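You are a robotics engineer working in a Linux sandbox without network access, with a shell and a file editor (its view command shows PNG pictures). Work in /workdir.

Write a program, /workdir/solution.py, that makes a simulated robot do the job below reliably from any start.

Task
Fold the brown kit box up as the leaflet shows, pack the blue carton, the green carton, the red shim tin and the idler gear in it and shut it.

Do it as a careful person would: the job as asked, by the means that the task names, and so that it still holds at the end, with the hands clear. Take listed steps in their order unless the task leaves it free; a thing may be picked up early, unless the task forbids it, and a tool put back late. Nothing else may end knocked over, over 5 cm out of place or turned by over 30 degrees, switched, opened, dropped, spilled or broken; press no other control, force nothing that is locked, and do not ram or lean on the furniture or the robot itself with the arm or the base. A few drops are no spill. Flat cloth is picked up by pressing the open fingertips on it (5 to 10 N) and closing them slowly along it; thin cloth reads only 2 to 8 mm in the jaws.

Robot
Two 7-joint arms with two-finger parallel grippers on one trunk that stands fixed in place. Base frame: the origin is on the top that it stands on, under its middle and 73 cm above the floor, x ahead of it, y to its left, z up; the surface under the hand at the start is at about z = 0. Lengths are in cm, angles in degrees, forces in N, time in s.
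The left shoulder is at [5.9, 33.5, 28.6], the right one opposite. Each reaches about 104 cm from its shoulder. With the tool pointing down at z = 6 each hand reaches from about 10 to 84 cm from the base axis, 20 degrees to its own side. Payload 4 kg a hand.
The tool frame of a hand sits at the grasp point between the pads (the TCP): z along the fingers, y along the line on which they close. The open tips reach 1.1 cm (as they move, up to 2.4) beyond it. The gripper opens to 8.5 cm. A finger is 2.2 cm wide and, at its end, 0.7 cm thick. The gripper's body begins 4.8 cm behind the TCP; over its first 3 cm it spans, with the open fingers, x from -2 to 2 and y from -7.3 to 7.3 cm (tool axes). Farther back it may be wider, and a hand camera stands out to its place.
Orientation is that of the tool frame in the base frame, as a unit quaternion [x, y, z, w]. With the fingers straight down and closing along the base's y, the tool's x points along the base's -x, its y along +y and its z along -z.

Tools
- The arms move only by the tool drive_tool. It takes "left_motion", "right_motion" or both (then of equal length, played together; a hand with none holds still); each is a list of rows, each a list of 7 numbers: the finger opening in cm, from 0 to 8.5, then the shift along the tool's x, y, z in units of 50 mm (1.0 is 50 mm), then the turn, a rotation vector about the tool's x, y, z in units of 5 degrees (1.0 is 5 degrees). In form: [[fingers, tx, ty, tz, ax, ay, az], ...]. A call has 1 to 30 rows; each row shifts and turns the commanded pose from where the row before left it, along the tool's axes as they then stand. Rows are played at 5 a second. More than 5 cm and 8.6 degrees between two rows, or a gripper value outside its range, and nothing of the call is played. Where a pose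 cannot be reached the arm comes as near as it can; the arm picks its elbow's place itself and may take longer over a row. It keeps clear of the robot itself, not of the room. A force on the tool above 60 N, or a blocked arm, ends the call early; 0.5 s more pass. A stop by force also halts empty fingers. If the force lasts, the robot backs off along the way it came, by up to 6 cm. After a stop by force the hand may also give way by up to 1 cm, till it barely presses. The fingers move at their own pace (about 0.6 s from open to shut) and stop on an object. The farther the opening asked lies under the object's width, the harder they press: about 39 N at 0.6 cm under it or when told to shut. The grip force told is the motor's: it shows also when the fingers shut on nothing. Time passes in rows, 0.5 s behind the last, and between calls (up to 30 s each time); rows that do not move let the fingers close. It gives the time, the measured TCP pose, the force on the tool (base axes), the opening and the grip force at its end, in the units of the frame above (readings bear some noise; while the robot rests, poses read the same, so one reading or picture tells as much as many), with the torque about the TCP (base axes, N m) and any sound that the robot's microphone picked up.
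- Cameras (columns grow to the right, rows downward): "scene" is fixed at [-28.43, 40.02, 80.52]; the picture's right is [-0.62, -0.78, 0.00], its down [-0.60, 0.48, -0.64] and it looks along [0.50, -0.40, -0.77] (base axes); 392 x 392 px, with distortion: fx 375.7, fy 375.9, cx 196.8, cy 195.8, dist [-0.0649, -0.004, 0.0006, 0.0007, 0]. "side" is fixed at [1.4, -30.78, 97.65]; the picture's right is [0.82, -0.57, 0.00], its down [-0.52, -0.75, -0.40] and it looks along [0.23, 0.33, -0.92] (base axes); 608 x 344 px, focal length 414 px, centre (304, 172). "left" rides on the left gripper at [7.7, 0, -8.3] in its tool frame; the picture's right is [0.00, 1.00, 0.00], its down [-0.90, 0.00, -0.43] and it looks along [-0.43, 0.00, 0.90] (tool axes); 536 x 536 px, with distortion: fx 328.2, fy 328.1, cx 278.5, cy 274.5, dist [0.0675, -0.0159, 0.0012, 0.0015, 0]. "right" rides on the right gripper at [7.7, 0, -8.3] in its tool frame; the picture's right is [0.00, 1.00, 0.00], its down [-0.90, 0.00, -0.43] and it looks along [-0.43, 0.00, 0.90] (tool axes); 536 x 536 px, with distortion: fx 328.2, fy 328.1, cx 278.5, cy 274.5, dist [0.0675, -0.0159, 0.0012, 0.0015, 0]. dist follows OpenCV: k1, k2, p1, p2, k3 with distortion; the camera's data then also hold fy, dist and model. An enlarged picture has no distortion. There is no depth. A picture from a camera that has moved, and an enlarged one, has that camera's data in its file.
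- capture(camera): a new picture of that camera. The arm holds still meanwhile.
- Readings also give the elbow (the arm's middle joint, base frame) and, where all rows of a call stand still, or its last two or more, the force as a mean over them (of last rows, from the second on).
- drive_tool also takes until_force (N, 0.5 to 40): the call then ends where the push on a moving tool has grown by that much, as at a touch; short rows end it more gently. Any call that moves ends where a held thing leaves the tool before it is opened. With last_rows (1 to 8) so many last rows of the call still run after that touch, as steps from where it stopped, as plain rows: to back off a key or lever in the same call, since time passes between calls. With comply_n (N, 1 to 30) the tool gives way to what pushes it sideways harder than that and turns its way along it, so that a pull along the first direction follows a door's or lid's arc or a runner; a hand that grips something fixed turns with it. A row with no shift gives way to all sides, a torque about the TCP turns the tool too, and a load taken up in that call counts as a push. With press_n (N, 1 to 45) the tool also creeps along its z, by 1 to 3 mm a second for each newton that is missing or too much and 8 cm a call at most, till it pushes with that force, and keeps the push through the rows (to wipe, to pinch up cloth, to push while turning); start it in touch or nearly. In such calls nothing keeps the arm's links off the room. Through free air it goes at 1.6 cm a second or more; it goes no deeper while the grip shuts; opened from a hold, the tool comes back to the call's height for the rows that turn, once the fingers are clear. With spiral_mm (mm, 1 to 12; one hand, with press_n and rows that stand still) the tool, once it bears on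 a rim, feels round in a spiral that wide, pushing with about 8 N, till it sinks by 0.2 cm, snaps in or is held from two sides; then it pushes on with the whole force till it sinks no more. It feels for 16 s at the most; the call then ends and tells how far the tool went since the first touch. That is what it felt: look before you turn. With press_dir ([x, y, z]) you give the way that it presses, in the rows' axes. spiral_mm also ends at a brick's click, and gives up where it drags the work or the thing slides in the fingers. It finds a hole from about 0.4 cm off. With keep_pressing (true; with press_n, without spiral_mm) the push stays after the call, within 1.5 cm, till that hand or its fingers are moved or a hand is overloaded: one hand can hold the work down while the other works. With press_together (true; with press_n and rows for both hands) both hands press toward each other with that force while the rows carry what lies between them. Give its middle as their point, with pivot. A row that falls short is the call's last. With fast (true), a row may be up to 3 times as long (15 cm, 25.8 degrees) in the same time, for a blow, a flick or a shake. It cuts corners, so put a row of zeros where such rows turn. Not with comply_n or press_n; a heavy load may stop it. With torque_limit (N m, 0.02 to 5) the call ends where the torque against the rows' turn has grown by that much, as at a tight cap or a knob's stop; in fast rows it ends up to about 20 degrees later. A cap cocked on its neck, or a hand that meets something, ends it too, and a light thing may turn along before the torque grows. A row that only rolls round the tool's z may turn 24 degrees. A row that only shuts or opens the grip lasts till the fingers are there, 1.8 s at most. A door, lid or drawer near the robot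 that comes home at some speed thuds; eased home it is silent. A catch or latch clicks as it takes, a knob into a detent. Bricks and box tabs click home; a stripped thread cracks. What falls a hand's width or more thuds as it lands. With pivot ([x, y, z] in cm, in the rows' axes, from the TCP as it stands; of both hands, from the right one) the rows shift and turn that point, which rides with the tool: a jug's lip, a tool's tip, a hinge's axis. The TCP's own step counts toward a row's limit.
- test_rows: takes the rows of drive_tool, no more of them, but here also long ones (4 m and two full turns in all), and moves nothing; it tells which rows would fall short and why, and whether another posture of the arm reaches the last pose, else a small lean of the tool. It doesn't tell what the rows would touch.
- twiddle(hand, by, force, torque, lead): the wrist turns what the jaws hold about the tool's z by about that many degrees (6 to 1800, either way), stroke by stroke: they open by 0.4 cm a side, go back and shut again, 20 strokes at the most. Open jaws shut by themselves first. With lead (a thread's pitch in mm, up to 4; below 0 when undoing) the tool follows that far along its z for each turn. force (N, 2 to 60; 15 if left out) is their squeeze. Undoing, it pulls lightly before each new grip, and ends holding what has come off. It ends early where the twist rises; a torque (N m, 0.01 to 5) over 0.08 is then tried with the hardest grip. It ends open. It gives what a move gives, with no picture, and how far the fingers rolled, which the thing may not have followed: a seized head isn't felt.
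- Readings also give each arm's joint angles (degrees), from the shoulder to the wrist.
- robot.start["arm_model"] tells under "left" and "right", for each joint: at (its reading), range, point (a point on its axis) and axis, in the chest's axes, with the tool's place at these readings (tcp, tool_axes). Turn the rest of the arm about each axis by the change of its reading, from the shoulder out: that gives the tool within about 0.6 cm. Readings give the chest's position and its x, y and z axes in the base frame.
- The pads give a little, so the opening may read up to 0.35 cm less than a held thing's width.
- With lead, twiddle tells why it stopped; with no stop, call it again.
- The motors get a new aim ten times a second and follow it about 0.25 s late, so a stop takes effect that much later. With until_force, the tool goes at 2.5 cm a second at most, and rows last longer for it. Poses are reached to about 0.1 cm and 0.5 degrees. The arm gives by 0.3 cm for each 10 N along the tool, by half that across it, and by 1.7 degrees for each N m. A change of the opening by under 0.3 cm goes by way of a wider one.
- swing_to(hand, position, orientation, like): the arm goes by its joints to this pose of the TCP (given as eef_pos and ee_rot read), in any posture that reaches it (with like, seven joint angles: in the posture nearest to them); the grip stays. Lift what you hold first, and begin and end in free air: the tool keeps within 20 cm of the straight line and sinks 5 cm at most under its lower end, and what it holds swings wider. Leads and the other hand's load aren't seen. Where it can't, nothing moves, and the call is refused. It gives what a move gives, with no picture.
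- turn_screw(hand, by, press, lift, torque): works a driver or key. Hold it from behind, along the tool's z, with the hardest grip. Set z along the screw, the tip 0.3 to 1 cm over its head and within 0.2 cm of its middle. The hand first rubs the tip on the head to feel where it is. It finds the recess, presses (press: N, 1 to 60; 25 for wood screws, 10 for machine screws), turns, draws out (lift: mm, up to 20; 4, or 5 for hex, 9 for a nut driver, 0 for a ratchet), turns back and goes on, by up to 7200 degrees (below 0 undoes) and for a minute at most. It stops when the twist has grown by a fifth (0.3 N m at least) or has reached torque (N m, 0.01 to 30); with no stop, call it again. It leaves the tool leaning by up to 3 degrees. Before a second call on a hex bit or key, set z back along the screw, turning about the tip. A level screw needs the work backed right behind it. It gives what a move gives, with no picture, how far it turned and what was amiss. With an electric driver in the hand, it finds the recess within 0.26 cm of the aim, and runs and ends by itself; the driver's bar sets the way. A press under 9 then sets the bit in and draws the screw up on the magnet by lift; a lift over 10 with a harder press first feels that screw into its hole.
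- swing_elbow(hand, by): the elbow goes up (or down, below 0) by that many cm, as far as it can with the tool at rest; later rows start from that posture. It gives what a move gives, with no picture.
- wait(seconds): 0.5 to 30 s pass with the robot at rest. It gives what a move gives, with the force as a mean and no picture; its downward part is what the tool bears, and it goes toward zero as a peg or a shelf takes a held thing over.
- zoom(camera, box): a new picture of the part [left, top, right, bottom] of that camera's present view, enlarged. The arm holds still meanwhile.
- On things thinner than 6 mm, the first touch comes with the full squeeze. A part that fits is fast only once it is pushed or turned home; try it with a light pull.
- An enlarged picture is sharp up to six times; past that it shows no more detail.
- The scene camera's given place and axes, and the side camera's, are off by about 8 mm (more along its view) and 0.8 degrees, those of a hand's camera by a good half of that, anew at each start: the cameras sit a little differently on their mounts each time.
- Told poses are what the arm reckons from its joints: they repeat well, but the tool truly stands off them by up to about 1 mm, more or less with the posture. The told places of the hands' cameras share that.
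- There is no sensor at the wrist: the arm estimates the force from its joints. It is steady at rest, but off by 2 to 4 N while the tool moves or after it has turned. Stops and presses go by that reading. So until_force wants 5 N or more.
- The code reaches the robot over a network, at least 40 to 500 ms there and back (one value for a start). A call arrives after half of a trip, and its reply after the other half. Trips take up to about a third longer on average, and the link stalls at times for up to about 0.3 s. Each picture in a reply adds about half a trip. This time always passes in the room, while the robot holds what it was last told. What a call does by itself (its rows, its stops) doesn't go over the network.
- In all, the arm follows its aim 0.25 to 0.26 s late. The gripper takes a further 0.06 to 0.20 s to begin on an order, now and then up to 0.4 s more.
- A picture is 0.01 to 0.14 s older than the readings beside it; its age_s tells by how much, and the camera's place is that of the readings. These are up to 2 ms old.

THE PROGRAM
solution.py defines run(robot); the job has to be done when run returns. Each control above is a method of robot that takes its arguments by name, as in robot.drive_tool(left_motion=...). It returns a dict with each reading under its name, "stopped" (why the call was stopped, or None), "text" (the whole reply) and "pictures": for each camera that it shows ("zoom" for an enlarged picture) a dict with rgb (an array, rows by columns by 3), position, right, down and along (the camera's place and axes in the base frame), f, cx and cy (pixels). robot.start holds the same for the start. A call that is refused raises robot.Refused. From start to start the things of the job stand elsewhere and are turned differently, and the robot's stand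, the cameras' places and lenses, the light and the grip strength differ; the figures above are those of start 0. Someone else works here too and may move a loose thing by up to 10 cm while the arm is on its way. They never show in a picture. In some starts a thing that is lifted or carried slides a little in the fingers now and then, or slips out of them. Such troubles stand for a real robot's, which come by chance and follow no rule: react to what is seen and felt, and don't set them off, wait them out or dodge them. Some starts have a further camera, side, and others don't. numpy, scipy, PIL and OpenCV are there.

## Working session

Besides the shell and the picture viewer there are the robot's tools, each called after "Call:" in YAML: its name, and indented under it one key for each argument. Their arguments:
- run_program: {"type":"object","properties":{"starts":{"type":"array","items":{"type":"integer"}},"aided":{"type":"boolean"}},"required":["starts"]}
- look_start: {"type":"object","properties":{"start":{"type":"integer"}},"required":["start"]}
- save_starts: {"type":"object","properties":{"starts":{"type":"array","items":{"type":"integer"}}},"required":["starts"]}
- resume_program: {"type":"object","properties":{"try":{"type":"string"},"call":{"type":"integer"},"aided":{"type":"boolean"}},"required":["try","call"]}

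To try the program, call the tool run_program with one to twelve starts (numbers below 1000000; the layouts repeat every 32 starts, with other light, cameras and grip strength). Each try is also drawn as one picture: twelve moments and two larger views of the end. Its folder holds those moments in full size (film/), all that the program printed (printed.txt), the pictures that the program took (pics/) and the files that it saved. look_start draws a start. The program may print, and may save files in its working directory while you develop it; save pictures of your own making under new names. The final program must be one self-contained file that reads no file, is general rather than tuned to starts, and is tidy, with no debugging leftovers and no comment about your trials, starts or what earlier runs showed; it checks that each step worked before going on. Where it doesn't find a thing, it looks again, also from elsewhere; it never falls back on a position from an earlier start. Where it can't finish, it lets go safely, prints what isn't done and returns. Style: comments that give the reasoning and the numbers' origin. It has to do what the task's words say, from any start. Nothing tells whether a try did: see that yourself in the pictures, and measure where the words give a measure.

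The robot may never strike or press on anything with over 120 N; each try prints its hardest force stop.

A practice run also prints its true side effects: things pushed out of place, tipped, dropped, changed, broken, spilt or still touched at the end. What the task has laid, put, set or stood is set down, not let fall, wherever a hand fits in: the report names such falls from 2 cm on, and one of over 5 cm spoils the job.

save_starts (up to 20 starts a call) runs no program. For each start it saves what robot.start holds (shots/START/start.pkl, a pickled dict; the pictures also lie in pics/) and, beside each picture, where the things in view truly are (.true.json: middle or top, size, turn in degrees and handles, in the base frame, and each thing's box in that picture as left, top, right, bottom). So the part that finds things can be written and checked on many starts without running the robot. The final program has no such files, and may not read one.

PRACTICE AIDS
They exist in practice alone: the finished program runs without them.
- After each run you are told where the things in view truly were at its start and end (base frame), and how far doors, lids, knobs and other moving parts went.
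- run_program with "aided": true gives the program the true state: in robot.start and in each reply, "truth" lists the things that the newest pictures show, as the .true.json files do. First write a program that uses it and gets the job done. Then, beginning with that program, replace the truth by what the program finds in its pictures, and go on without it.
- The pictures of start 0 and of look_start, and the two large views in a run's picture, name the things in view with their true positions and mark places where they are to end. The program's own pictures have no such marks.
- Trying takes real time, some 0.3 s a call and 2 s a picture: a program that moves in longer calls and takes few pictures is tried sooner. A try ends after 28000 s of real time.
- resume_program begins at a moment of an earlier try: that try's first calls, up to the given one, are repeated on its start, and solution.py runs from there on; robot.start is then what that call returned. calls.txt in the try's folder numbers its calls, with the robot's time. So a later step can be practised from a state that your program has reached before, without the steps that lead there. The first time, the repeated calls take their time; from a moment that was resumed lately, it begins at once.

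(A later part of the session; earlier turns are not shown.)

```bash
cd /workdir && cat src/2_model.py && cat src/4_job.py
```

```text
# ---------------------------------------------------------------- the box and the parts

# Creases and panel widths, measured on rectified pictures of the flat blank.
CARD = 0.3
WALL_X, WALL_Y, WALL = 6.9, 9.15, 4.3   # the bottom's half length and width, a wall's height
EAR_X = 6.6                             # the ears' creases
TOP_X, INNER_X, END_X = 11.25, 11.9, 16.2   # the front wall's two top creases and its cut end
LID, FLAP = 12.8, 3.4                   # lengths of the lid and of its flap
WING_Y = 8.7                            # the wings' creases
DOUBLE_X = 6.6                          # middle of the finished, three-ply front wall


def mirrored(*half):
    return [*half, *((x, -y) for x, y in reversed(half))]


# Each panel: its parent, its crease's distance from the middle, the bearing in which it
# lies beyond that crease, and its outline on the flat blank.
PANELS = {
    "bottom": (None, 0, 0, mirrored((WALL_X, WALL_Y), (-WALL_X, WALL_Y))),
    "front": ("bottom", WALL_X, 0, mirrored((TOP_X, 9.25), (WALL_X, 9.25))),
    "top": ("front", TOP_X, 0, mirrored((INNER_X, 8.95), (TOP_X, 8.95))),
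    "inner": ("top", INNER_X, 0, mirrored((END_X, 8.65), (INNER_X, 8.95))),
    "back": ("bottom", WALL_X, 180, mirrored((-WALL_X, 9.2), (-11.2, 9.2))),
    "lid": ("back", 11.2, 180, mirrored((-11.2, 8.75), (-24, 8.75))),
    "flap": ("lid", 24, 180, mirrored((-24, 8.4), (-26.2, 8.3), (-27.4, 7.4))),
}
for side in SIDES:
    PANELS.update({(name, side): (*hinge, [(x, side * y) for x, y in outline]) for name, *hinge, outline in (
        ("side", "bottom", WALL_Y, side * 90, [(6.65, WALL_Y), (6.65, 13.45), (-6.65, 13.45), (-6.65, WALL_Y)]),
        ("front ear", ("side", side), EAR_X, 0, [(6.6, 9.5), (12.2, 9.5), (12.2, 12.3), (10.2, 13.3), (6.6, 13.3)]),
        ("back ear", ("side", side), EAR_X, 180, [(-6.6, 9.5), (-11.7, 9.5), (-11.7, 12.3), (-9.7, 13.3), (-6.6, 13.3)]),
        ("wing", "lid", WING_Y, side * 90, [(-11.9, WING_Y), (-13.4, 11), (-15.8, 12.15), (-22.1, 12.15), (-23.4, WING_Y)]),
    )})

FRONT = ["front", "top", "inner"]
LID_PARTS = ["back", "lid", "flap", ("wing", LEFT), ("wing", RIGHT)]


def slabs(box, angles):
    """Each panel's corners on the table, as [outer face, inner face], for the creases' angles."""
    placed, corners = {None: (turn("z", box.heading), vec(box.x, box.y, CARD / 2))}, {}
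    for name, (parent, distance, toward, outline) in PANELS.items():
        R, shift = placed[parent]
        fold = turn("z", toward) @ turn("y", -angles.get(name, 0)) @ turn("z", -toward)
        crease = vec(*polar(distance, toward), 0)
        R, shift = placed[name] = R @ fold, shift + R @ (crease - fold @ crease)
        corners[name] = np.array([[(x, y, z) for x, y in outline] for z in (-CARD / 2, CARD / 2)]) @ R.T + shift
    return corners


# Size (length, width, height) and whether the part is round.
PARTS = {
    "blue carton": ((5.0, 5.0, 2.0), False),
    "green carton": ((5.2, 4.4, 1.8), False),
    "red shim tin": ((4.8, 4.8, 1.8), True),
    "idler gear": ((4.1, 4.1, 1.7), True),
}

# Where the box is worked on.  The trunk's bracket ends at x = 7; the table may end at
# x = 35, or the leaflet rise from x = 43; and a wrist cannot come within 25 cm of its shoulder.
FLAT_PLACE = Frame(22.5, 0, 0)      # a hand still fits beyond the flat front end
LID_PLACE = Frame(34.5, 0, 0)       # the flat lid can rise past the trunk
WING_PLACE = Frame(33, 0, 0)
PACK_PLACE = Frame(30.5, 0, 0)      # the open lid hangs over none of the parts
SHUT_PLACE = Frame(30.5, -1.5, 20)  # turned, so that hands pass both the leaflet and the trunk


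# ---------------------------------------------------------------- folding

def hold_down(box, x, y, R, force):
    """Waypoints that press the shut fingers on the box's bottom (the arm gives 0.03 cm per N)."""
    corner = abs(R[2, 0]) * HALF_WIDTH + abs(R[2, 1]) * PAD
    touch = CARD + corner
    return [box.way((x, y, 8), R), box.way((x, y, touch + 0.6), R),
            box.way((x, y, touch - 0.15 - 0.032 * force), R, step=0.4)]


def pushing(panel, x, z, step=0.7):
    """Upright, shut fingers whose narrow side faces the panel frame's -X, its low corner at (x, z)."""
    return panel.way((x + HALF_WIDTH, 0, z), down(), step=step)


def stand_up(arms, s, panel, width, holding):
    """Stand a flat panel upright.  Its frame lies on its crease, with X toward its cut edge.

    Nothing fits under the card.  So the fingertip stands on the table and aims about 1 cm
    into the edge, which presses with some 10 N, and friction takes the edge up.  Let go, the
    panel keeps a slope, and the second pass gets the tip well behind it.
    """
    def path(points, step):
        return [pushing(panel, *point, step) for point in points]

    outside = width + 0.7
    arms.move({s: path([(outside, 8), (outside, 0.7)], 4.5) + path([(outside, -0.1), (width - 1.2, -0.1)], 0.5),
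               -s: holding}, wait=0.2)
    first = [polar(width - 1.1, a) for a in (5, 12, 20, 30, 40, 50, 62, 75)]
    second = [((width - 0.3) * cos(a) + CARD / 2, max(width * sin(a) - 1.2, 0.1)) for a in range(10, 91, 10)]
    arms.move({s: path(first, 1) + path([polar(width + 0.4, 50), (outside, 2), (outside, 0.1)], 2) + path(second, 1)})


def drag(arms, box, goal):
    """Slide the flat blank with the fingertips of both hands.

    A pressed panel rubs on the table at its corners.  The blank turns with the fingers only
    if they are about as far apart as these, so they press on small, outlying panels.
    """
    spots = [(x, s * y) for s in SIDES for x, y in
             ((14, 0), (14, 6), (9.2, 11.3), (3, 11.6), (-3, 11.6), (-9, 11.3), (-18.7, 10.4),
              (-25.6, 5), (-25.6, 0), (-15, 4), (4, 6), (-4, 6))]
    # The arms give and the card creeps under the pads, so the hands go a tenth farther.
    tracks = [np.array([box.toward(goal, share).world((*spot, 0)) for share in np.linspace(0, 1.1, 7)])
              for spot in spots]
    tracks = [t for t in tracks if 9.5 < t[:, 0].min() and t[:, 0].max() < 33.5]
    pairs = [{LEFT: a, RIGHT: b} for a in tracks for b in tracks if a[:, 1].min() > 2 and b[:, 1].max() < -2]
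    if not pairs:
        raise Trouble("the blank cannot be reached with both hands")
    pair = max(pairs, key=lambda p: np.linalg.norm(p[LEFT][0] - p[RIGHT][0]))
    paths = {}
    for s, track in pair.items():
        for lean in (0, 8, 16, 24, 30):
            if all(arms.chain[s].span(TABLE.way(p, down(x=lean))) > 26.5 for p in track):
                break
        approach = hold_down(TABLE, *track[0, :2], down(x=lean), 8)
        slide = [approach[-1]._replace(p=approach[-1].p + p - track[0], step=1.5) for p in track[1:]]
        paths[s] = approach + slide
    arms.move(paths, wait=0.2)
    arms.move({s: [arms.above(s, 6)] for s in SIDES})


def raise_side(arms, box, s):
    """Stand up one side wall.

    It must rest above 80 degrees, or its front ear stands too high for the front wall to
    roll over.  That takes a bend of about 150, against the ears, which splay meanwhile.
    """
    x = 2   # ahead of the middle, where the wrists have room
    side = Frame(*box.world((x, s * WALL_Y, 0))[:2], box.heading + s * 90)

    def behind(angle, step=0.7):
        return pushing(side, *(polar(3.3, angle) + polar(CARD / 2, angle - 90) + (0, CARD / 2)), step)

    stand_up(arms, s, side, WALL, hold_down(box, x, -s * 4, down(-s * 60, y=-s * 15), 25))
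    arms.move({s: [behind(a) for a in np.linspace(100, 168, 7)]}, wait=3)
    arms.move({s: [behind(a, 2) for a in (135, 105, 75)] + [pushing(side, 2, 8, 4.5)],
               -s: [arms.aim[-s]] * 3 + [arms.above(-s, 8)]})


def fold_ear(arms, box, s, end):
    """Fold in the ear at the front (end +1) or the back (-1) of a side.

    Ears must rest square, or they stand on the wall that is to rise: that takes 160 degrees.
    """
    def behind(angle, z=1.5):
        return box.way((end * (EAR_X + 3.8 * cos(angle) + 2 * PAD * sin(angle)),
                        s * (WALL_Y + CARD / 2 - 3.8 * sin(angle) + HALF_WIDTH * cos(angle)), z), down(s * 90))

    arms.move({s: [behind(-65, 8), behind(-65)],
               -s: hold_down(box, 2 * end, -s * 4, down(-s * 60, y=-s * 15), 25)})
    arms.move({s: [behind(a) for a in np.linspace(-35, 157, 9)]}, wait=1.6)
    away = [behind(100), behind(70, 2.5)]
    if end > 0:
        # That has pushed the still loose side outward, so nudge it square again.
        side = Frame(*box.world((4, s * WALL_Y, 0))[:2], box.heading + s * 90)
        away += [behind(0, 3.3), behind(-40, 3.3), pushing(side, 2, 3.3, 4.5),
                 pushing(side, -0.5, 3.3), pushing(side, -0.5, 3.3), pushing(side, 1, 3.3)]
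    arms.move({s: away})
    arms.move({hand: [arms.above(hand, 7)] for hand in SIDES})


def on_inner_wall(wall, hook):
    """(X, z) of a spot on the inner wall's back, for the front wall's angle and the hook's own."""
    top = (WALL_X, CARD / 2) + polar(TOP_X - WALL_X, wall)
    top += polar(INNER_X - TOP_X, wall + min(hook - 12, 90))
    return top + polar(3.2, wall + hook) + polar(CARD / 2, wall + hook - 90)


def roll_front(arms, box):
    """Raise the front wall, roll its inner wall over the ears and set the tabs in their slots."""
    def tip(point, edge, step=0.7):
        return box.way((point[0], 0, point[1]), down(), step=step, at=(edge * HALF_WIDTH, 0))

    stand_up(arms, LEFT, Frame(*box.world((TOP_X, 0, 0))[:2], box.heading), END_X - TOP_X,
             hold_down(box, -5, 0, down(-90, x=-14, y=-14), 38))
    # The top creases give first and make a hook, which, pushed from behind, takes the
    # wall up and passes over the ears.
    arms.move({LEFT: [tip(on_inner_wall(a, 91 - a / 8), -1) for a in (10, 30, 50, 70, 85, 90)]})
    # Rolling the hook down also draws the ears and the sides square.
    arms.move({LEFT: [tip(on_inner_wall(90, a), 1) for a in (88, 104, 120, 135)]
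               + [tip((3.8, 1.5), 1, 0.4), tip((3.9, 0.8), 1, 0.4)]})
    # The tabs now scrape over the bottom.  They jam unless the push is low, slow and rising;
    # it takes about 22 N, so an aim 2 cm beyond the wall.  A rub downward clicks them home.
    arms.move({LEFT: [tip(point, 1, 0.08) for point in ((4.4, 0.8), (6.8, 1.5), (8.3, 1.7), (8.5, 1.7))]
               + [tip(point, 1, 0.2) for point in ((8, 1), (7, 0.8))]})
    arms.move({LEFT: [tip((4.5, 1.1), 1), tip((4.5, 8), 1, 4.5)], RIGHT: [arms.aim[RIGHT], arms.above(RIGHT, 8)]})


def catch_front(arms, box):
    """Close a rolled front wall that has sprung open, between the fingers of one hand.

    The outer finger sets the wall upright.  The hand leans outward at first, so that the
    inner finger passes over the inner wall's end.
    """
    y, face = 3, WALL_X + CARD / 2

    def outside(x, z, gap=8, step=1):
        return box.way((x, y, z), down(90, x=40), gap, step, at=(0, gap / 2))

    def astride(point, lean):
        gap = (face - 0.1 - point[0]) / cos(lean) + 3.5 * max(sin(-lean), 0)
        return box.way((point[0], y, point[1]), down(90, x=lean), gap, 0.5, at=(0, -gap / 2))

    arms.move({LEFT: [outside(14, 10, step=4.5), outside(13, 5, step=4.5), outside(11.3, 2, step=2)],
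               RIGHT: hold_down(box, -5.2, -2, down(-90, x=-14, y=-10), 25)})
    arms.move({LEFT: [outside(9, 2.5), outside(8, 3.2)] + [outside(face - 0.2, 3.4, gap) for gap in (8, 5, 5)]})
    arms.move({LEFT: [astride(on_inner_wall(90, hook), lean) for hook, lean in ((70, 35), (90, 19), (110, 0), (135, -3))]
               + [astride(point, -6) for point in ((3.9, 1.4), (4, 0.75), (4.4, 0.7))]})
    # Both walls stick to their pads.  Rocking outward thus lifts the tabs over the bottom
    # as the hand squeezes, and rocking back pushes them down into their slots.
    for leans in ([-6], [-4, -2, 0, 2], [0, -4, -8, -8, -4, 0]):
        arms.move({LEFT: [box.way((DOUBLE_X - 0.2 + 1.7 * sin(a), y, 0.8), down(90, x=a)) for a in leans]}, wait=1.6)
    arms.grip(LEFT, arms.gap(LEFT) + 2)
    arms.move({s: [arms.above(s, 8)] for s in SIDES})


def pinch_front(arms, box, s, y=0.0, lean=0.0):
    """Take the box by its three-ply front wall."""
    arms.move({s: [box.way((DOUBLE_X, y, z), down(s * 90, y=lean), 5) for z in (9, 1.3)]})
    if not 2 * CARD < arms.grip(s) < 4 * CARD:
        raise Trouble("the front wall is not rolled over the ears")


def lock_front(arms, box):
    """Squeeze the front wall, which brings the tabs over their slots, and press them home."""
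    def over(z, gap, step=4.5):
        return box.way((DOUBLE_X, 0, z), down(90), gap, step)

    pinch_front(arms, box, LEFT)
    arms.grip(LEFT, 3)
    # The wall's top is 4.65 high; aiming 1 cm lower presses with some 30 N.
    arms.move({LEFT: [over(6.5, 3), over(6.5, 0), over(5.3, 0), over(3.6, 0, 0.3), over(3.6, 0), over(8, 0)]})


def carry(arms, box, goal):
    pinch_front(arms, box, LEFT)
    there = goal.way((DOUBLE_X, 0, 1.3), down(90), step=2)
    arms.move({LEFT: [there]})
    arms.grip(LEFT, 3)
    arms.move({LEFT: [arms.above(LEFT, 7)]})


def lid_points(back, lid, flap):
    """(X, z) of the flap's crease and of its cut end, for the three creases' angles."""
    crease = (-WALL_X, CARD / 2) + polar(WALL, 180 - back) + polar(LID, 180 - back - lid)
    return crease, crease + polar(FLAP, 180 - back - lid - flap)


# The upright lid stands a little behind its crease, so that the back wall stays off the ears.
LID_X = -7.3
FLAP_Z = CARD / 2 + WALL + LID


def on_lid(box, s, z, gap, step=4.5):
    """Astride the upright lid from above, leaning aside to leave room for the other hand."""
    return box.way((LID_X, s * 4, z), down(s * 90, y=s * 22), gap, step)


def pinch_lid(arms, box, s):
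    arms.move({s: [on_lid(box, s, FLAP_Z - 2, 2.5, 1.5)]})
    if not CARD / 2 < arms.grip(s) < 2 * CARD:
        raise Trouble("the lid is not in the fingers")


def raise_lid(arms, box, angles):
    """Stand back wall and lid upright at WING_PLACE; the right hand ends holding the lid.

    The left hand tips the box nose down, so that the right one can fork the flap's end in
    mid air; the box is then set down again while that end goes on up.
    """
    nose = vec(WALL_X + CARD / 2, 0, 0)
    chord = lid_points(angles["back"], angles["lid"], angles["flap"])[1] - (-WALL_X, CARD / 2)
    slope, length = 180 - bearing(chord), np.linalg.norm(chord)
    # (tilt, lift, step back): rising and drawing back keeps the hand off what stands ahead.
    tipping = [(10, 1.3, 0), (20, 3.3, 1), (30, 4, 3)] if wrap(slope) < 25 else [(0, 0, 0)]
    home = vec(0, 0, box.x - WING_PLACE.x)

    def tipped(point, tilt, lift, back):
        return nose + turn("y", tilt) @ (vec(*point) - nose) + (-back, 0, lift)

    def carrier(tip):
        return box.way(tipped((DOUBLE_X, 0, 1.3), *tip), turn("y", tip[0]) @ down(90))

    def fork(tip, angle, offset=(0, 0, -3), gap=8):
        x, z = (-WALL_X, CARD / 2) + polar(length, 180 - angle)
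        return box.way(tipped((x, -4.5, z), *tip) + offset, down(-90, y=-15), gap, at=(0, gap / 2))

    pinch_front(arms, box, LEFT)
    top, slope = vec(*tipping[-1]), wrap(slope)
    arms.move({LEFT: [carrier(tip) for tip in tipping], RIGHT: [fork(top, slope, (6, -12, 4))]})
    arms.move({RIGHT: [fork(top, slope, (-1.5, 0, 3)), fork(top, slope, (-1.5, 0, -3))]})
    shares = np.linspace(0, 1, 14)
    arms.move({LEFT: [carrier(top + u * (home - top)) for u in shares],
               RIGHT: [fork(top + u * (home - top), slope + u * (90 - slope)) for u in shares]
               + [fork(home, 90, (-0.3, 0, -3), 2.5)]})
    box = Frame(*box.world((-home[2], 0, 0))[:2], box.heading)
    pinch_lid(arms, box, RIGHT)
    arms.grip(LEFT, 3)
    arms.move({LEFT: [arms.above(LEFT, 8)]})
    return box


def fold_wing(arms, box, s):
    """Fold one wing of the lid, which the other hand holds upright.

    Wings only enter the box if they rest past square, so each is creased flat on the lid.
    A pinched lid swivels easily; hence the wing is twisted and squeezed, never just pushed.
    """
    crease = vec(LID_X, s * WING_Y, 12.5)

    def pinching(angle, gap, r=2.2):
        Q = turn("z", -s * angle)
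        return box.way(crease + Q @ (0, s * r, 0), Q @ down(s * 90, y=s * 14), gap)

    def astride(angle, gap, r=2.2, step=1):
        """One finger on the wing's back, the other behind the lid, the crease between them."""
        out, ahead = polar(r, angle) + polar(CARD / 2, angle - 90)
        R = turn("z", s * min(45, 90 - angle / 2)) @ down(s * 90, y=s * 6)
        return box.way(crease + (ahead, s * out, 0), R, gap, step, at=(-HALF_WIDTH, s * gap / 2))

    def beside(ahead, out, gap):
        return box.way(crease + (ahead, s * out, 0), down(s * 90, y=s * 6), gap)

    arms.move({s: [beside(8, 7, 4), pinching(0, 4, 6.5), pinching(0, 4)]})
    if arms.grip(s) > CARD / 2:
        arms.move({s: [pinching(a, 0) for a in range(8, 113, 8)]})
        arms.move({s: [pinching(104, 1.2), pinching(80, 1.2, 2.4), pinching(56, 1.2, 2.4),
                       pinching(50, 1.2, 6.5), pinching(0, 2, 6.5)]})
    else:
        arms.move({s: [pinching(0, 2, 6.5)]})
    for _ in range(3):
        arms.move({s: [astride(25, 3.8, 5.5, 2), astride(45, 3.8, step=2), astride(70, 3.8), astride(90, 3.8),
                       astride(110, 3.1), astride(130, 2.4), astride(150, 1.6, 2.4)]})
        arms.move({s: [astride(168, 0.6, 2.6), astride(178, 0, 2.6)]}, wait=2)
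        two_ply = 1.6 * CARD < arms.gap(s) < 3.4 * CARD
        arms.move({s: [beside(1.5, -0.4, 4.5), beside(1.8, 0.3, 5.5), beside(1.8, 5, 5.5)]})
        if two_ply:
            return
    raise Trouble("a wing would not fold")


def hand_over(arms, box):
    """Pass the upright lid from the right hand to the left."""
    arms.move({LEFT: [box.way((LID_X, 13, 19), down(90, y=14), 4), on_lid(box, LEFT, 19, 4, 3)]})
    pinch_lid(arms, box, LEFT)
    arms.grip(RIGHT, 3)
    arms.move({RIGHT: [on_lid(box, RIGHT, 19, 3), box.way((LID_X, -15, 19), down(-90, y=-14), 3)]})


def fold_flap(arms, box):
    """With the lid in the left hand: take the box to SHUT_PLACE, crease the flap, lay the lid back."""
    def pinching(angle, gap=0, r=1.3, back=90):
        x, z = lid_points(back, 0, 0)[0] + ((LID_X + WALL_X) * (back == 90), 0)
        Q = turn("y", angle + back - 90)
        return SHUT_PLACE.way(vec(x, 3, z) + Q @ (0, 0, r), Q @ down(90, y=0.6 * (back - 40)), gap)

    arms.move({RIGHT: [box.way((DOUBLE_X, -11, 12), down(-90, y=-15), 5)]})
    pinch_front(arms, box, RIGHT, -4, -15)
    arms.move({LEFT: [on_lid(SHUT_PLACE, LEFT, FLAP_Z - 2, 0, 1)],
               RIGHT: [SHUT_PLACE.way((DOUBLE_X, -4, 1.3), down(-90, y=-15), step=1)]})
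    arms.grip(LEFT, 1.5)
    arms.move({LEFT: [pinching(0, 1.5)._replace(step=1)]})
    if arms.grip(LEFT) < CARD / 2:
        raise Trouble("the flap is not in the fingers")
    # 96 degrees leave the flap at 45, and the back wall by now rests at 40.
    arms.move({LEFT: [pinching(a) for a in range(8, 97, 8)]}, wait=2)
    arms.move({LEFT: [pinching(70)] + [pinching(45, back=b) for b in (90, 80, 70, 60, 50, 42)]})
    arms.move({s: [arms.aim[s]._replace(gap=3)] for s in SIDES}, wait=0.2)
    arms.move({LEFT: [pinching(45, 3, 8, 42)], RIGHT: [arms.above(RIGHT, 8)]})


def shut_lid(arms, box, angles):
    """Swing the lid over, tuck its flap behind the front wall and press it down.

    The left hand's rear finger pushes the lid, 2.2 cm from the flap's crease, while its
    front finger bends the flap.  The right hand keeps the box from sliding: first in front,
    then, against the push on the flap, from behind.
    """
    rear, front = 2.2, 1.7

    def fork(point, gap=8, lean=0, step=2):
        return box.way((point[0], 0, point[1]), down(90, x=lean), gap, step, at=(0, -gap / 2))

    def on_top(slope):
        return (-WALL_X, WALL + CARD / 2) + polar(LID - rear, slope) + polar(CARD / 2, slope + 90)

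    def tucking(slope, flap):
        span = (rear, -CARD / 2) + polar(front, -flap) + polar(CARD / 2, 90 - flap)
        return fork(on_top(slope), np.linalg.norm(span), -slope - bearing(span), 0.7)

    def stop(x, y, z, lean_x, lean_y, step=4.5):
        return box.way((x, y, z), down(-90, x=lean_x, y=lean_y), step=step)

    lid = np.clip(angles["lid"], 0, 50)
    rising = [lid_points(back, lid, 0)[0] - (CARD / 2, rear)
              for back in np.linspace(angles["back"], max(90 - lid, angles["back"]), 6)]
    start = rising[0] - (2, 0)
    arms.move({LEFT: [fork((-8, 22), step=4.5), fork(start + (0, 9), step=4.5), fork(start, step=4.5)],
               RIGHT: [stop(9.5, -10, 10, 8, -30), stop(9, -4, 3, 8, -30), stop(7.9, -4, 3, 8, -30, 0.6)]})
    arms.move({LEFT: [fork(p) for p in rising + [on_top(a) for a in np.linspace(80 - 0.7 * lid, 42, 5)]]})
    arms.move({RIGHT: [stop(9.5, -12, 3, 8, -30), stop(5, -14, 4, 0, -15), stop(-9.5, -12, 4, 0, -8),
                       stop(-9.5, -2, 3, -4, -14), stop(-7.9, -2, 3, -4, -14, 0.6)]})
    arms.move({LEFT: [fork(on_top(33)), fork(on_top(27), 8, -7), fork(on_top(27), 3.8, -14)]})
    arms.move({LEFT: [tucking(*pair) for pair in ((27, 45), (26, 60), (25, 75), (24, 90), (23, 102), (22, 114),
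                                                  (22, 114), (18, 114), (15, 114), (11, 114))]})
    arms.move({LEFT: [fork(on_top(11), 3.3, 20), fork(on_top(11), 5)]
               + [fork(on_top(a), 5, step=0.7) for a in (7, 3, 0, -1, -1)]})
    arms.move({s: [arms.above(s, 8)] for s in SIDES})
```

```bash
cd /workdir && cat src/5_run.py && cat dev/eyes_truth.py && cat dev/dbg.py
```

```text
# ---------------------------------------------------------------- the job

def station(box, s):
    """Where a hand waits and looks: off a front corner, tipped so that it sees past its fingers."""
    return box.way((7, s * 13, 20), turn("z", s * 50) @ down(x=20), OPEN)


def resting(s):
    """Where a hand is out of the other one's way."""
    return TABLE.way((46, s * 42, 20), down(), OPEN)


CRUISE = 15.5   # a height for travel, above the open lid


def grasping(part, lean, height):
    """The hand round a part, with the pads' lowest corner this high once they have closed on it."""
    return part.way((0, 0, height + 0.25 + HALF_WIDTH * abs(sin(lean))), down(x=lean), 5)


def midway(part):
    """A place on the way to a part that keeps the hand well ahead of the trunk and the shoulders."""
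    return Frame(32, np.clip(part.y, -18, 18), part.heading)


def strokes(box):
    """The places through which the flat blank is slid to FLAT_PLACE.

    A blank that lies the wrong way round is turned about the middle of its length, midway
    between the trunk and the leaflet, by as much per stroke as the hands can follow.
    """
    swivel = wrap(FLAT_PLACE.heading - box.heading)
    if abs(swivel) <= 45:
        return [FLAT_PLACE]
    pivot, middle = vec(19, 0), -5.5
    headings = np.linspace(box.heading, box.heading + swivel, int(abs(swivel) // 50) + 2)
    if np.linalg.norm(box.world((middle, 0, 0))[:2] - pivot) < 1.2:
        headings = headings[1:]
    return [Frame(*(pivot - polar(middle, h)), h) for h in headings] + [FLAT_PLACE]


def work_area(box, flat):
    """(frame, X from, X to, half width) rectangles that the box and the fingers will sweep."""
    area = [(FLAT_PLACE, -28, 21, 13.5), (FLAT_PLACE, 0.5, 3.5, 17.2)]
    if flat:
        places = [box] + strokes(box)
        for a, b in zip(places, places[1:]):
            for share in np.linspace(0, 1, 7)[1:]:
                between = a.toward(b, share)
                area += [(between, -22.5, 12.2, 13), (between, -27.4, END_X, WALL_Y)]
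    return area


def clearance(area, place):
    gaps = []
    for frame, rear, front, half in area:
        x, y, _ = frame.local((place.x, place.y, 0))
        gaps.append(np.hypot(max(rear - x, x - front, 0), max(abs(y) - half, 0)))
    return min(gaps)


class Job:
    # Two rows of two, with room for the fingers between the parts and beside the walls.
    SPOTS = [(x, y) for x in (-3.1, 2.5) for y in (-3.7, 3.7)]

    def __init__(self, robot):
        self.arms = Arms(robot)
        self.eyes = Eyes(self.arms)
        self.wings_done = set()

    @property
    def box(self):
        return self.eyes.box

    @property
    def angles(self):
        return self.eyes.angles

    def look(self, *creases, near=None):
        """Withdraw both hands and measure the box; `creases` are those that may have moved."""
        near = near or self.box
        stand = Frame(np.clip(near.x, 21, 35), np.clip(near.y, -5, 5), 0)
        self.arms.park({s: [station(stand, s)] for s in SIDES})
        self.eyes.measure(near, creases)

    def let_go(self):
        """Open what holds anything and lift both hands clear of the box."""
        arms = self.arms
        for s in SIDES:
            try:
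                if arms.gap(s) > CARD / 2:
                    arms.grip(s, min(arms.gap(s) + 2, OPEN))
                arms.move({s: [arms.above(s, np.clip(25 - arms.aim[s].p[2], 0, 12))]})
            except Trouble as trouble:
                print(f"The {HAND[s]} hand could not rise: {trouble}")

    def achieve(self, what, act, done, creases=(), tries=4):
        """Do a step and look, until it is seen to be done."""
        for _ in range(tries):
            if done():
                return
            near = None
            try:
                near = act()
            except Trouble as trouble:
                print(f"Trouble while trying to {what}: {trouble}")
                self.let_go()
            self.look(*creases, near=near)
        if not done():
            raise GiveUp(f"could not {what}")

    def is_at(self, place, distance=0.8, angle=3):
        return (np.hypot(self.box.x - place.x, self.box.y - place.y) < distance
                and abs(wrap(self.box.heading - place.heading)) < angle)

    # ---- parts

    def others(self, name):
        return [part for other, part in self.eyes.parts.items() if other != name]

    def obstacles(self, name):
        """Points along the raised panels' edges and round the other parts."""
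        points = [np.linspace(face, np.roll(face, 1, 0), 8).reshape(-1, 3)
                  for _, face in slabs(self.box, self.angles).values()]
        points += [part.world([(*polar(2.6, a), 1.8) for a in range(0, 360, 30)]) for part in self.others(name)]
        points = np.concatenate(points)
        return points[points[:, 2] > 1]

    def grasps(self, name, part, targets, square):
        """Ways to take a part to one of `targets` without brushing anything, the most upright first.

        Near an arm's base only a leaning hand, or the other arm, can reach.  The hand leans
        about its closing line only, so that both pads stay level on the low part.  Unless it
        must be taken `square`, a carton may at need be taken by its corners.
        """
        obstacles, is_round = self.obstacles(name), PARTS[name][1]
        yaws = [] if is_round else [(wrap(part.heading + a), 0) for a in range(0, 360, 90)]
        if is_round or not square:
            yaws += [(yaw, 0 if is_round else 100) for yaw in range(-150, 151, 10)]
        options = []
        for s, (yaw, cost), lean in itertools.product(SIDES, yaws, (0, -12, 12, -24, 24, 32)):
            chain, other = self.arms.chain[s], self.arms.chain[-s]
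            source = part._replace(heading=yaw)

            def has_room(frame):
                wrist = chain.wrist(grasping(frame, lean, 0))
                return (25.5 < np.linalg.norm(wrist - chain.shoulder) < 69 and wrist[0] > -12
                        and np.linalg.norm((wrist - other.shoulder)[:2]) > 17 and np.linalg.norm(wrist[:2]) > 11)

            suited = (frame for frame, (least, most) in targets if least <= lean <= most and has_room(frame))
            target = has_room(source) and next(suited, None)
            if target and min(hand_room(grasping(source, lean, z), obstacles) for z in (0, 4, 8, 12)) > 0.3:
                wrist = chain.wrist(grasping(source, lean, 0))
                cost += abs(lean) + 0.1 * abs(yaw - bearing(wrist - chain.shoulder) / 2)
                if s * part.y < 0:
                    cost += 20 + 2 * max(0, 14 - wrist[0])
                options.append((cost, s, source, lean, target))
        return [option[1:] for option in sorted(options)]

    def plan_transfer(self, name, targets, square):
        for s, source, lean, target in self.grasps(name, self.eyes.parts[name], targets, square)[:30]:
            there = [grasping(midway(source), lean, CRUISE), grasping(source, lean, CRUISE), grasping(source, lean, 0)]
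            on = [grasping(target, lean, height) for height in (CRUISE, 0, CRUISE)]
            if self.arms.can_reach(s, there + there[-2::-1] + on):
                return s, source, lean, target
        raise OutOfReach(f"the {name} is out of reach")

    def transfer(self, name, targets, into_box):
        """Pick a part up and set it down at the first that suits of (frame, range of leans)."""
        arms, floor = self.arms, CARD * into_box
        self.eyes.find_part(name)
        arms.park({s: [resting(s)] for s in SIDES})
        s, source, lean, target = self.plan_transfer(name, targets, square=into_box)

        def at(frame, height, gap, step=4.5):
            return grasping(frame, lean, height)._replace(gap=gap, step=step)

        arms.move({s: [at(midway(source), CRUISE, OPEN), at(source, CRUISE, OPEN), at(source, 5, OPEN)]}, wait=0.2)
        back = [at(source, 5, 0, 2.5), at(source, CRUISE, 0), at(midway(source), CRUISE, 0)]
        try:
            # A last look from right above: the part may have been moved meanwhile.
            source = self.eyes.pinpoint(name, s, source)
            arms.move({s: [at(source, 3, OPEN), at(source, 1.8, OPEN)]})
            arms.move({s: [at(source, 0, OPEN, 0.5)]}, until_force=12)
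            length, breadth, _ = PARTS[name][0]
            width = arms.grip(s)
            if not breadth - 0.6 < width < (length if into_box else np.hypot(length, breadth)) + 0.5:
                raise Trouble(f"the {name} is not squarely in the fingers")
        except Trouble:
            arms.grip(s, OPEN)
            arms.move({s: [way._replace(gap=OPEN) for way in back]})
            raise
        arms.move({s: back + [at(target, CRUISE, 0), at(target, floor + 1.8, 0, 3)]})
        if arms.gap(s) < 1.5:
            raise Trouble(f"the {name} slipped out")
        # The part may have slid down in the fingers, so feel for the ground.
        arms.move({s: [at(target, floor, 0, 0.4)]}, until_force=8)
        arms.grip(s, min(arms.gap(s) + 1.1, OPEN))
        arms.move({s: [arms.above(s, CRUISE)]})
        self.eyes.parts[name] = target

    def set_aside(self, name, area):
        part = self.eyes.parts[name]
        free = [Frame(x, s * y, 0) for x in (22, 26, 30) for y in range(22, 40, 3) for s in SIDES]
        free = [f for f in free if clearance(area, f) > 4.5
                and all(np.hypot(f.x - p.x, f.y - p.y) > 9.5 for p in self.others(name))]
        free.sort(key=lambda f: np.hypot(f.x - 30, f.y - part.y))
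        self.transfer(name, [(f, (-24, 32)) for f in free], into_box=False)

    def clear_table(self, flat=False):
        """Set aside the parts that lie where the blank or the folding fingers will pass."""
        area = work_area(self.box, flat)
        for name, (size, is_round) in PARTS.items():
            radius = size[0] / 2 if is_round else np.hypot(*size[:2]) / 2
            self.achieve(f"set the {name} aside", lambda: self.set_aside(name, area),
                         lambda: clearance(area, self.eyes.parts[name]) > radius)

    def is_packed(self, name):
        part = self.eyes.parts[name]
        x, y, _ = self.box.local((part.x, part.y, 0))
        return -4.7 < x < 3.6 and abs(y) < 5.6

    def pack(self):
        def put_in(name):
            targets = []
            for x, y in self.SPOTS:
                spot = Frame(*self.box.world((x, y, 0))[:2], self.box.heading)
                if all(np.hypot(spot.x - p.x, spot.y - p.y) > 4.6 for p in self.others(name)):
                    # The hand may lean far only away from the nearer wall.
                    targets.append((spot, (-12, 24) if x < 0 else (-24, 12)))
            try:
                self.transfer(name, targets, into_box=True)
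            except OutOfReach:
                self.set_aside(name, work_area(self.box, flat=False))

        def room(name):
            part = self.eyes.parts[name]
            return min(np.hypot(*(self.arms.chain[s].shoulder[:2] - part[:2])) for s in SIDES)

        self.move_box(PACK_PLACE)
        # Parts close to an arm's base allow the fewest grasps, so they choose their spots first.
        for name in sorted(PARTS, key=room):
            self.achieve(f"pack the {name}", lambda: put_in(name), lambda: self.is_packed(name), tries=6)

    # ---- box

    def place_blank(self):
        def stroke():
            goal = strokes(self.box)[0]
            drag(self.arms, self.box, goal)
            return goal

        self.clear_table(flat=True)
        self.achieve("slide the blank into place", stroke, lambda: self.is_at(FLAT_PLACE), tries=12)

    def fold_front(self):
        def act():
            wall = self.angles["front"]
            step = roll_front if wall < 25 else catch_front if wall < 75 else lock_front
            step(self.arms, self.box)

        self.arms.clicks = 0
        self.achieve("fold and lock the front wall", act,
                     lambda: self.arms.clicks >= 2 and self.angles["front"] > 75, FRONT, tries=5)

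    def move_box(self, goal):
        def act():
            carry(self.arms, self.box, goal)
            return goal

        self.achieve("move the box", act, lambda: self.is_at(goal, 1.2, 5))

    def fold_lid(self):
        arms = self.arms

        def act():
            box = self.eyes.box = raise_lid(arms, self.box, self.angles)
            for s in SIDES:
                if s not in self.wings_done:
                    fold_wing(arms, box, s)
                    self.wings_done.add(s)
                if s == LEFT:
                    hand_over(arms, box)
            fold_flap(arms, box)
            return PACK_PLACE

        self.achieve("fold the lid's wings and flap", act,
                     lambda: len(self.wings_done) == 2 and self.angles["flap"] > 25, LID_PARTS)

    def fold(self):
        arms = self.arms
        self.eyes.survey()
        self.place_blank()
        for s in SIDES:
            self.clear_table()
            self.achieve("raise a side", lambda: raise_side(arms, self.box, s),
                         lambda: self.angles["side", s] > 65, [("side", s)])
        for s in SIDES:
            self.achieve("fold a front ear", lambda: fold_ear(arms, self.box, s, 1),
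                         lambda: self.angles["front ear", s] > 60, [("front ear", s), ("side", s)])
        self.fold_front()
        self.move_box(LID_PLACE)
        for s in SIDES:
            self.achieve("fold a back ear", lambda: fold_ear(arms, self.box, s, -1),
                         lambda: self.angles["back ear", s] > 70, [("back ear", s)])
        self.fold_lid()

    def shut(self):
        self.move_box(SHUT_PLACE)
        self.achieve("shut the lid", lambda: shut_lid(self.arms, self.box, self.angles),
                     lambda: self.angles["back"] + self.angles["lid"] > 174, LID_PARTS)


def run(robot):
    job = Job(robot)
    to_do = [("folding the box", job.fold), ("packing the parts", job.pack), ("shutting the lid", job.shut)]
    try:
        while to_do:
            to_do[0][1]()
            to_do.pop(0)
        print("The box is folded, packed and shut.")
    except (GiveUp, Trouble) as reason:
        job.let_go()
        print(f"Stopped: {reason}. Not done: {', '.join(what for what, _ in to_do)}.")
class Eyes:
    def __init__(s,arms): s.arms=arms; s.parts={}; s.angles={}; s.box=None
    def upd(s):
        s.box,s.angles,s.parts=truth_state()
    def shoot(s,tag,cams=('left','right')):
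        P={c:s.arms.call('capture',camera=c)['pictures'][c] for c in cams}; keep(tag,P); s.upd()
    def survey(s):
        for k in SIDES: s.arms.swing(k,TABLE.way((28,k*20,24),down(-k*25),OPEN))
        s.shoot('survey',('left','right','scene'))
        s.arms.park({k:[station(FLAT_PLACE,k)] for k in SIDES}); s.shoot('first')
    def measure(s,near,creases): s.shoot('look')
    def find_part(s,n): return s.parts[n]
    def pinpoint(s,n,k,src):
        s.shoot('pin_'+n.split()[0],(HAND[k],)); p=s.parts[n]
        if np.hypot(p.x-src.x,p.y-src.y)>2: raise Trouble('moved')
        return p._replace(heading=src.heading+(0 if PARTS[n][1] else (p.heading-src.heading+45)%90-45))


# ======== debug layer
import pickle, time, traceback
def print(*a):
    with open('log.txt','a') as fh: fh.write(' '.join(str(x) for x in a)+'\n')
def f(v,n=1): return str(np.round(np.array(v,float),n).tolist()).replace(', ',',').replace('.0,',',').replace('.0]',']')
TR={}; SEEN={}; G={'n':0,'t':0,'call':0,'w0':time.time()}
NAMES={'front wall':'front','wall top':'top','inner wall':'inner','back wall':'back','lid':'lid','lid flap':'flap'}
for k_,w_ in((1,'right'),(-1,'left')):
    NAMES.update({w_+' side':('side',k_),w_+' front ear':('front ear',k_),w_+' back ear':('back ear',k_),w_+' lid wing':('wing',k_)})
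def short(k): return k if isinstance(k,str) else ''.join(w[0] for w in k[0].split())+'+-'[k[1]<0]
def absorb(r):
    for t in r.get('truth') or []: TR[t['name'].replace('brown kit box','').strip() or 'box']=t
def truth_state():
    b=TR['box']
    return (Frame(*b['centre'][:2],wrap(b['yaw']-90)),{v:TR.get(k,{}).get('now',0) for k,v in NAMES.items()},
            {n:Frame(*TR[n]['centre'][:2],TR[n]['yaw']) for n in PARTS if n in TR})
def keep(tag,P):
    G['n']+=1
    if FAKE: return
    Q={c:{k:(cv2.imencode('.png',v)[1] if k=='rgb' else v) for k,v in p.items()} for c,p in P.items()}
    T=None
    if TR: b,a,p=truth_state(); T=(tuple(b),a,{k:tuple(v) for k,v in p.items()},dict(TR))
    pickle.dump((Q,T),open(f"k{G['n']:02d}_{tag}.pkl",'wb'))
def state(tag):
    o=''
    if TR:
        b,a,P=truth_state()
        for n,p in P.items():
            if n in SEEN and np.hypot(p.x-SEEN[n].x,p.y-SEEN[n].y)>2.2: tag+=f' [{n[0]}{f(b.local((p.x,p.y,0))[:2] if np.hypot(p.x-b.x,p.y-b.y)<9 else p[:2])}]'
            SEEN[n]=p
        o=f(b)+' '+' '.join(f'{short(k)}={v:.0f}' for k,v in a.items() if abs(v-SEEN.get(k,0))>1.5 and not SEEN.update({k:v}))
    print(f"#{G['call']} t{G['t']:.0f} {tag}",o)
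FAKE=False; VERBOSE=set(); G['in']=[]
_call=Arms.call
def call(self,control,**kw):
    r=_call(self,control,**kw); absorb(r); G['call']+=1; G['t']=r.get('t',G['t'])
    if r.get('stopped'): print('   STOP',G['call'],str(r['stopped'])[:120])
    for l in r['text'].split('\n'):
        if 'out of reach' in l or 'heard' in l: print('   NOTE',G['call'],l[:170])
    if control=='drive_tool' and VERBOSE&set(G['in']):
        b=G['job'].box
        state('  . '+' '.join(f"{HAND[s][0]}{f(b.local(self.pose(s)[0]+self.pose(s)[1][:,2]*2.39))}F{f(r[HAND[s]+'_ft_force'],0)}g{self.gap(s)}" for s in SIDES if HAND[s]+'_motion' in kw))
    return r
Arms.call=call
def traced(fn):
    def g(*a,**k):
        G['in'].append(fn.__name__)
        try: return fn(*a,**k)
        finally:
            G['in'].pop(); G.setdefault('did',[]).append(fn.__name__)
            if fn.__name__ in('look','raise_lid','fold_wing'): state(','.join(x for x in G.pop('did') if x!='look'))
    return g
for n_ in 'drag raise_side fold_ear roll_front catch_front lock_front carry raise_lid fold_wing fold_flap shut_lid'.split(): globals()[n_]=traced(globals()[n_])
Job.look=traced(Job.look); Job.transfer=traced(Job.transfer)
_init=Job.__init__
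def init(self,robot): G['job']=self; _init(self,robot)
Job.__init__=init
_run=run
def run(robot):
    absorb(robot.start)
    try: (globals().get('experiment') or _run)(robot)
    except GiveUp as e: print("GIVEUP",e)
    except Exception: print(traceback.format_exc()[-900:].replace("  File","  file"))
    state('end'); print('wall',round(time.time()-G['w0']))

def rep(tag=''):
    a=G['job'].arms; b=G['job'].box; r=a.reading
    state(f'{tag} '+' '.join(f"{HAND[s][0]}{f(b.local(a.pose(s)[0]+a.pose(s)[1][:,2]*2.39),2)}F{f(r[HAND[s]+'_ft_force'],0)}g{a.gap(s)}" for s in SIDES))
def snap(p,size=20,cam='scene'):
    a=G['job'].arms; c=a.call('capture',camera=cam)['pictures'][cam]
    d=G['job'].box.world(p)-c['position']; z=d@c['along']; u=c['cx']+c['f']*(d@c['right'])/z; v=c['cy']+c['f']*(d@c['down'])/z; h=size/2*c['f']/z
    H,W=c['rgb'].shape[:2]
    try: a.call('zoom',camera=cam,box=[int(max(u-h,0)),int(max(v-h,0)),int(min(u+h,W)),int(min(v+h,H))])
    except Trouble as e: print(e)
def begin(robot):
    if 'arm_model' not in robot.start: robot.start['arm_model']=ARM_MODEL
    j=Job(robot); j.eyes.upd()
    for s in SIDES:
        if j.arms.reading[HAND[s]+'_finger_force']>10: j.arms.aim[s]=j.arms.aim[s]._replace(gap=0)
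    return j,j.arms,j.box
ARM_MODEL={'left': {'at': [27.89, 25.01, 56.83, 81.3, -20.82, 84.7, -151.73], 'range': [[-175.0, 175.0], [-126.0, 126.0], [-175.0, 175.0], [2.0, 145.0], [-175.0, 175.0], [-117.0, 117.0], [-175.0, 175.0]], 'point': [[6.0, 33.0, -12.83], [6.25, 33.48, 0.0], [14.41, 29.88, 19.07], [22.54, 25.18, 37.91], [41.07, 34.49, 35.77], [50.37, 39.47, 34.8], [50.39, 39.46, 18.06]], 'axis': [[0.0, 0.0, -1.0], [0.4678, 0.8838, 0.0], [0.3737, -0.1978, 0.9062], [-0.4145, 0.8384, 0.3539], [0.8768, 0.4721, -0.0916], [-0.4741, 0.8805, 0.0], [0.0008, 0.0004, -1.0]], 'slides': [False, False, False, False, False, False, False], 'tcp': [50.4, 39.47, 3.85], 'tool_axes': [[-1.0, -0.0005, -0.0008], [-0.0005, 1.0, 0.0004], [0.0008, 0.0004, -1.0]]}, 'right': {'at': [38.06, 18.11, -6.31, 89.7, 2.06, 72.3, 135.31], 'range': [[-175.0, 175.0], [-126.0, 126.0], [-175.0, 175.0], [2.0, 145.0], [-175.0, 175.0], [-117.0, 117.0], [-175.0, 175.0]], 'point': [[6.0, -33.0, -12.83], [6.33, -33.42, 0.0], [11.87, -29.89, 20.0], [16.58, -25.41, 40.02], [30.25, -10.99, 33.71], [37.42, -3.88, 30.49], [37.41, -3.86, 13.74]], 'axis': [[0.0, 0.0, 1.0], [-0.6165, 0.7874, 0.0], [-0.2447, -0.1916, -0.9505], [-0.6949, 0.7183, 0.0341], [-0.6774, -0.6699, 0.3039], [-0.7032, 0.711, -0.0002], [-0.0002, 0.0, 1.0]], 'slides': [False, False, False, False, False, False, False], 'tcp': [37.41, -3.86, -0.46], 'tool_axes': [[-1.0, 0.0002, -0.0002], [0.0002, 1.0, 0.0], [0.0002, 0.0, -1.0]]}}

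def once():
    _a=Job.achieve
    Job.achieve=lambda s,w,a,d,c=(),tries=1:_a(s,w,a,d,c,tries if tries>4 else (1 if 'lock' in w else 2))

def split(n=1):
    _m=Arms.move
    def move(self,paths,wait=0.,**o):
        N=max(map(len,paths.values()))
        for i in range(0,N,n): _m(self,{s:p[i:i+n] or p[-1:] for s,p in paths.items()},wait*(i+n>=N),**o)
    Arms.move=move
```

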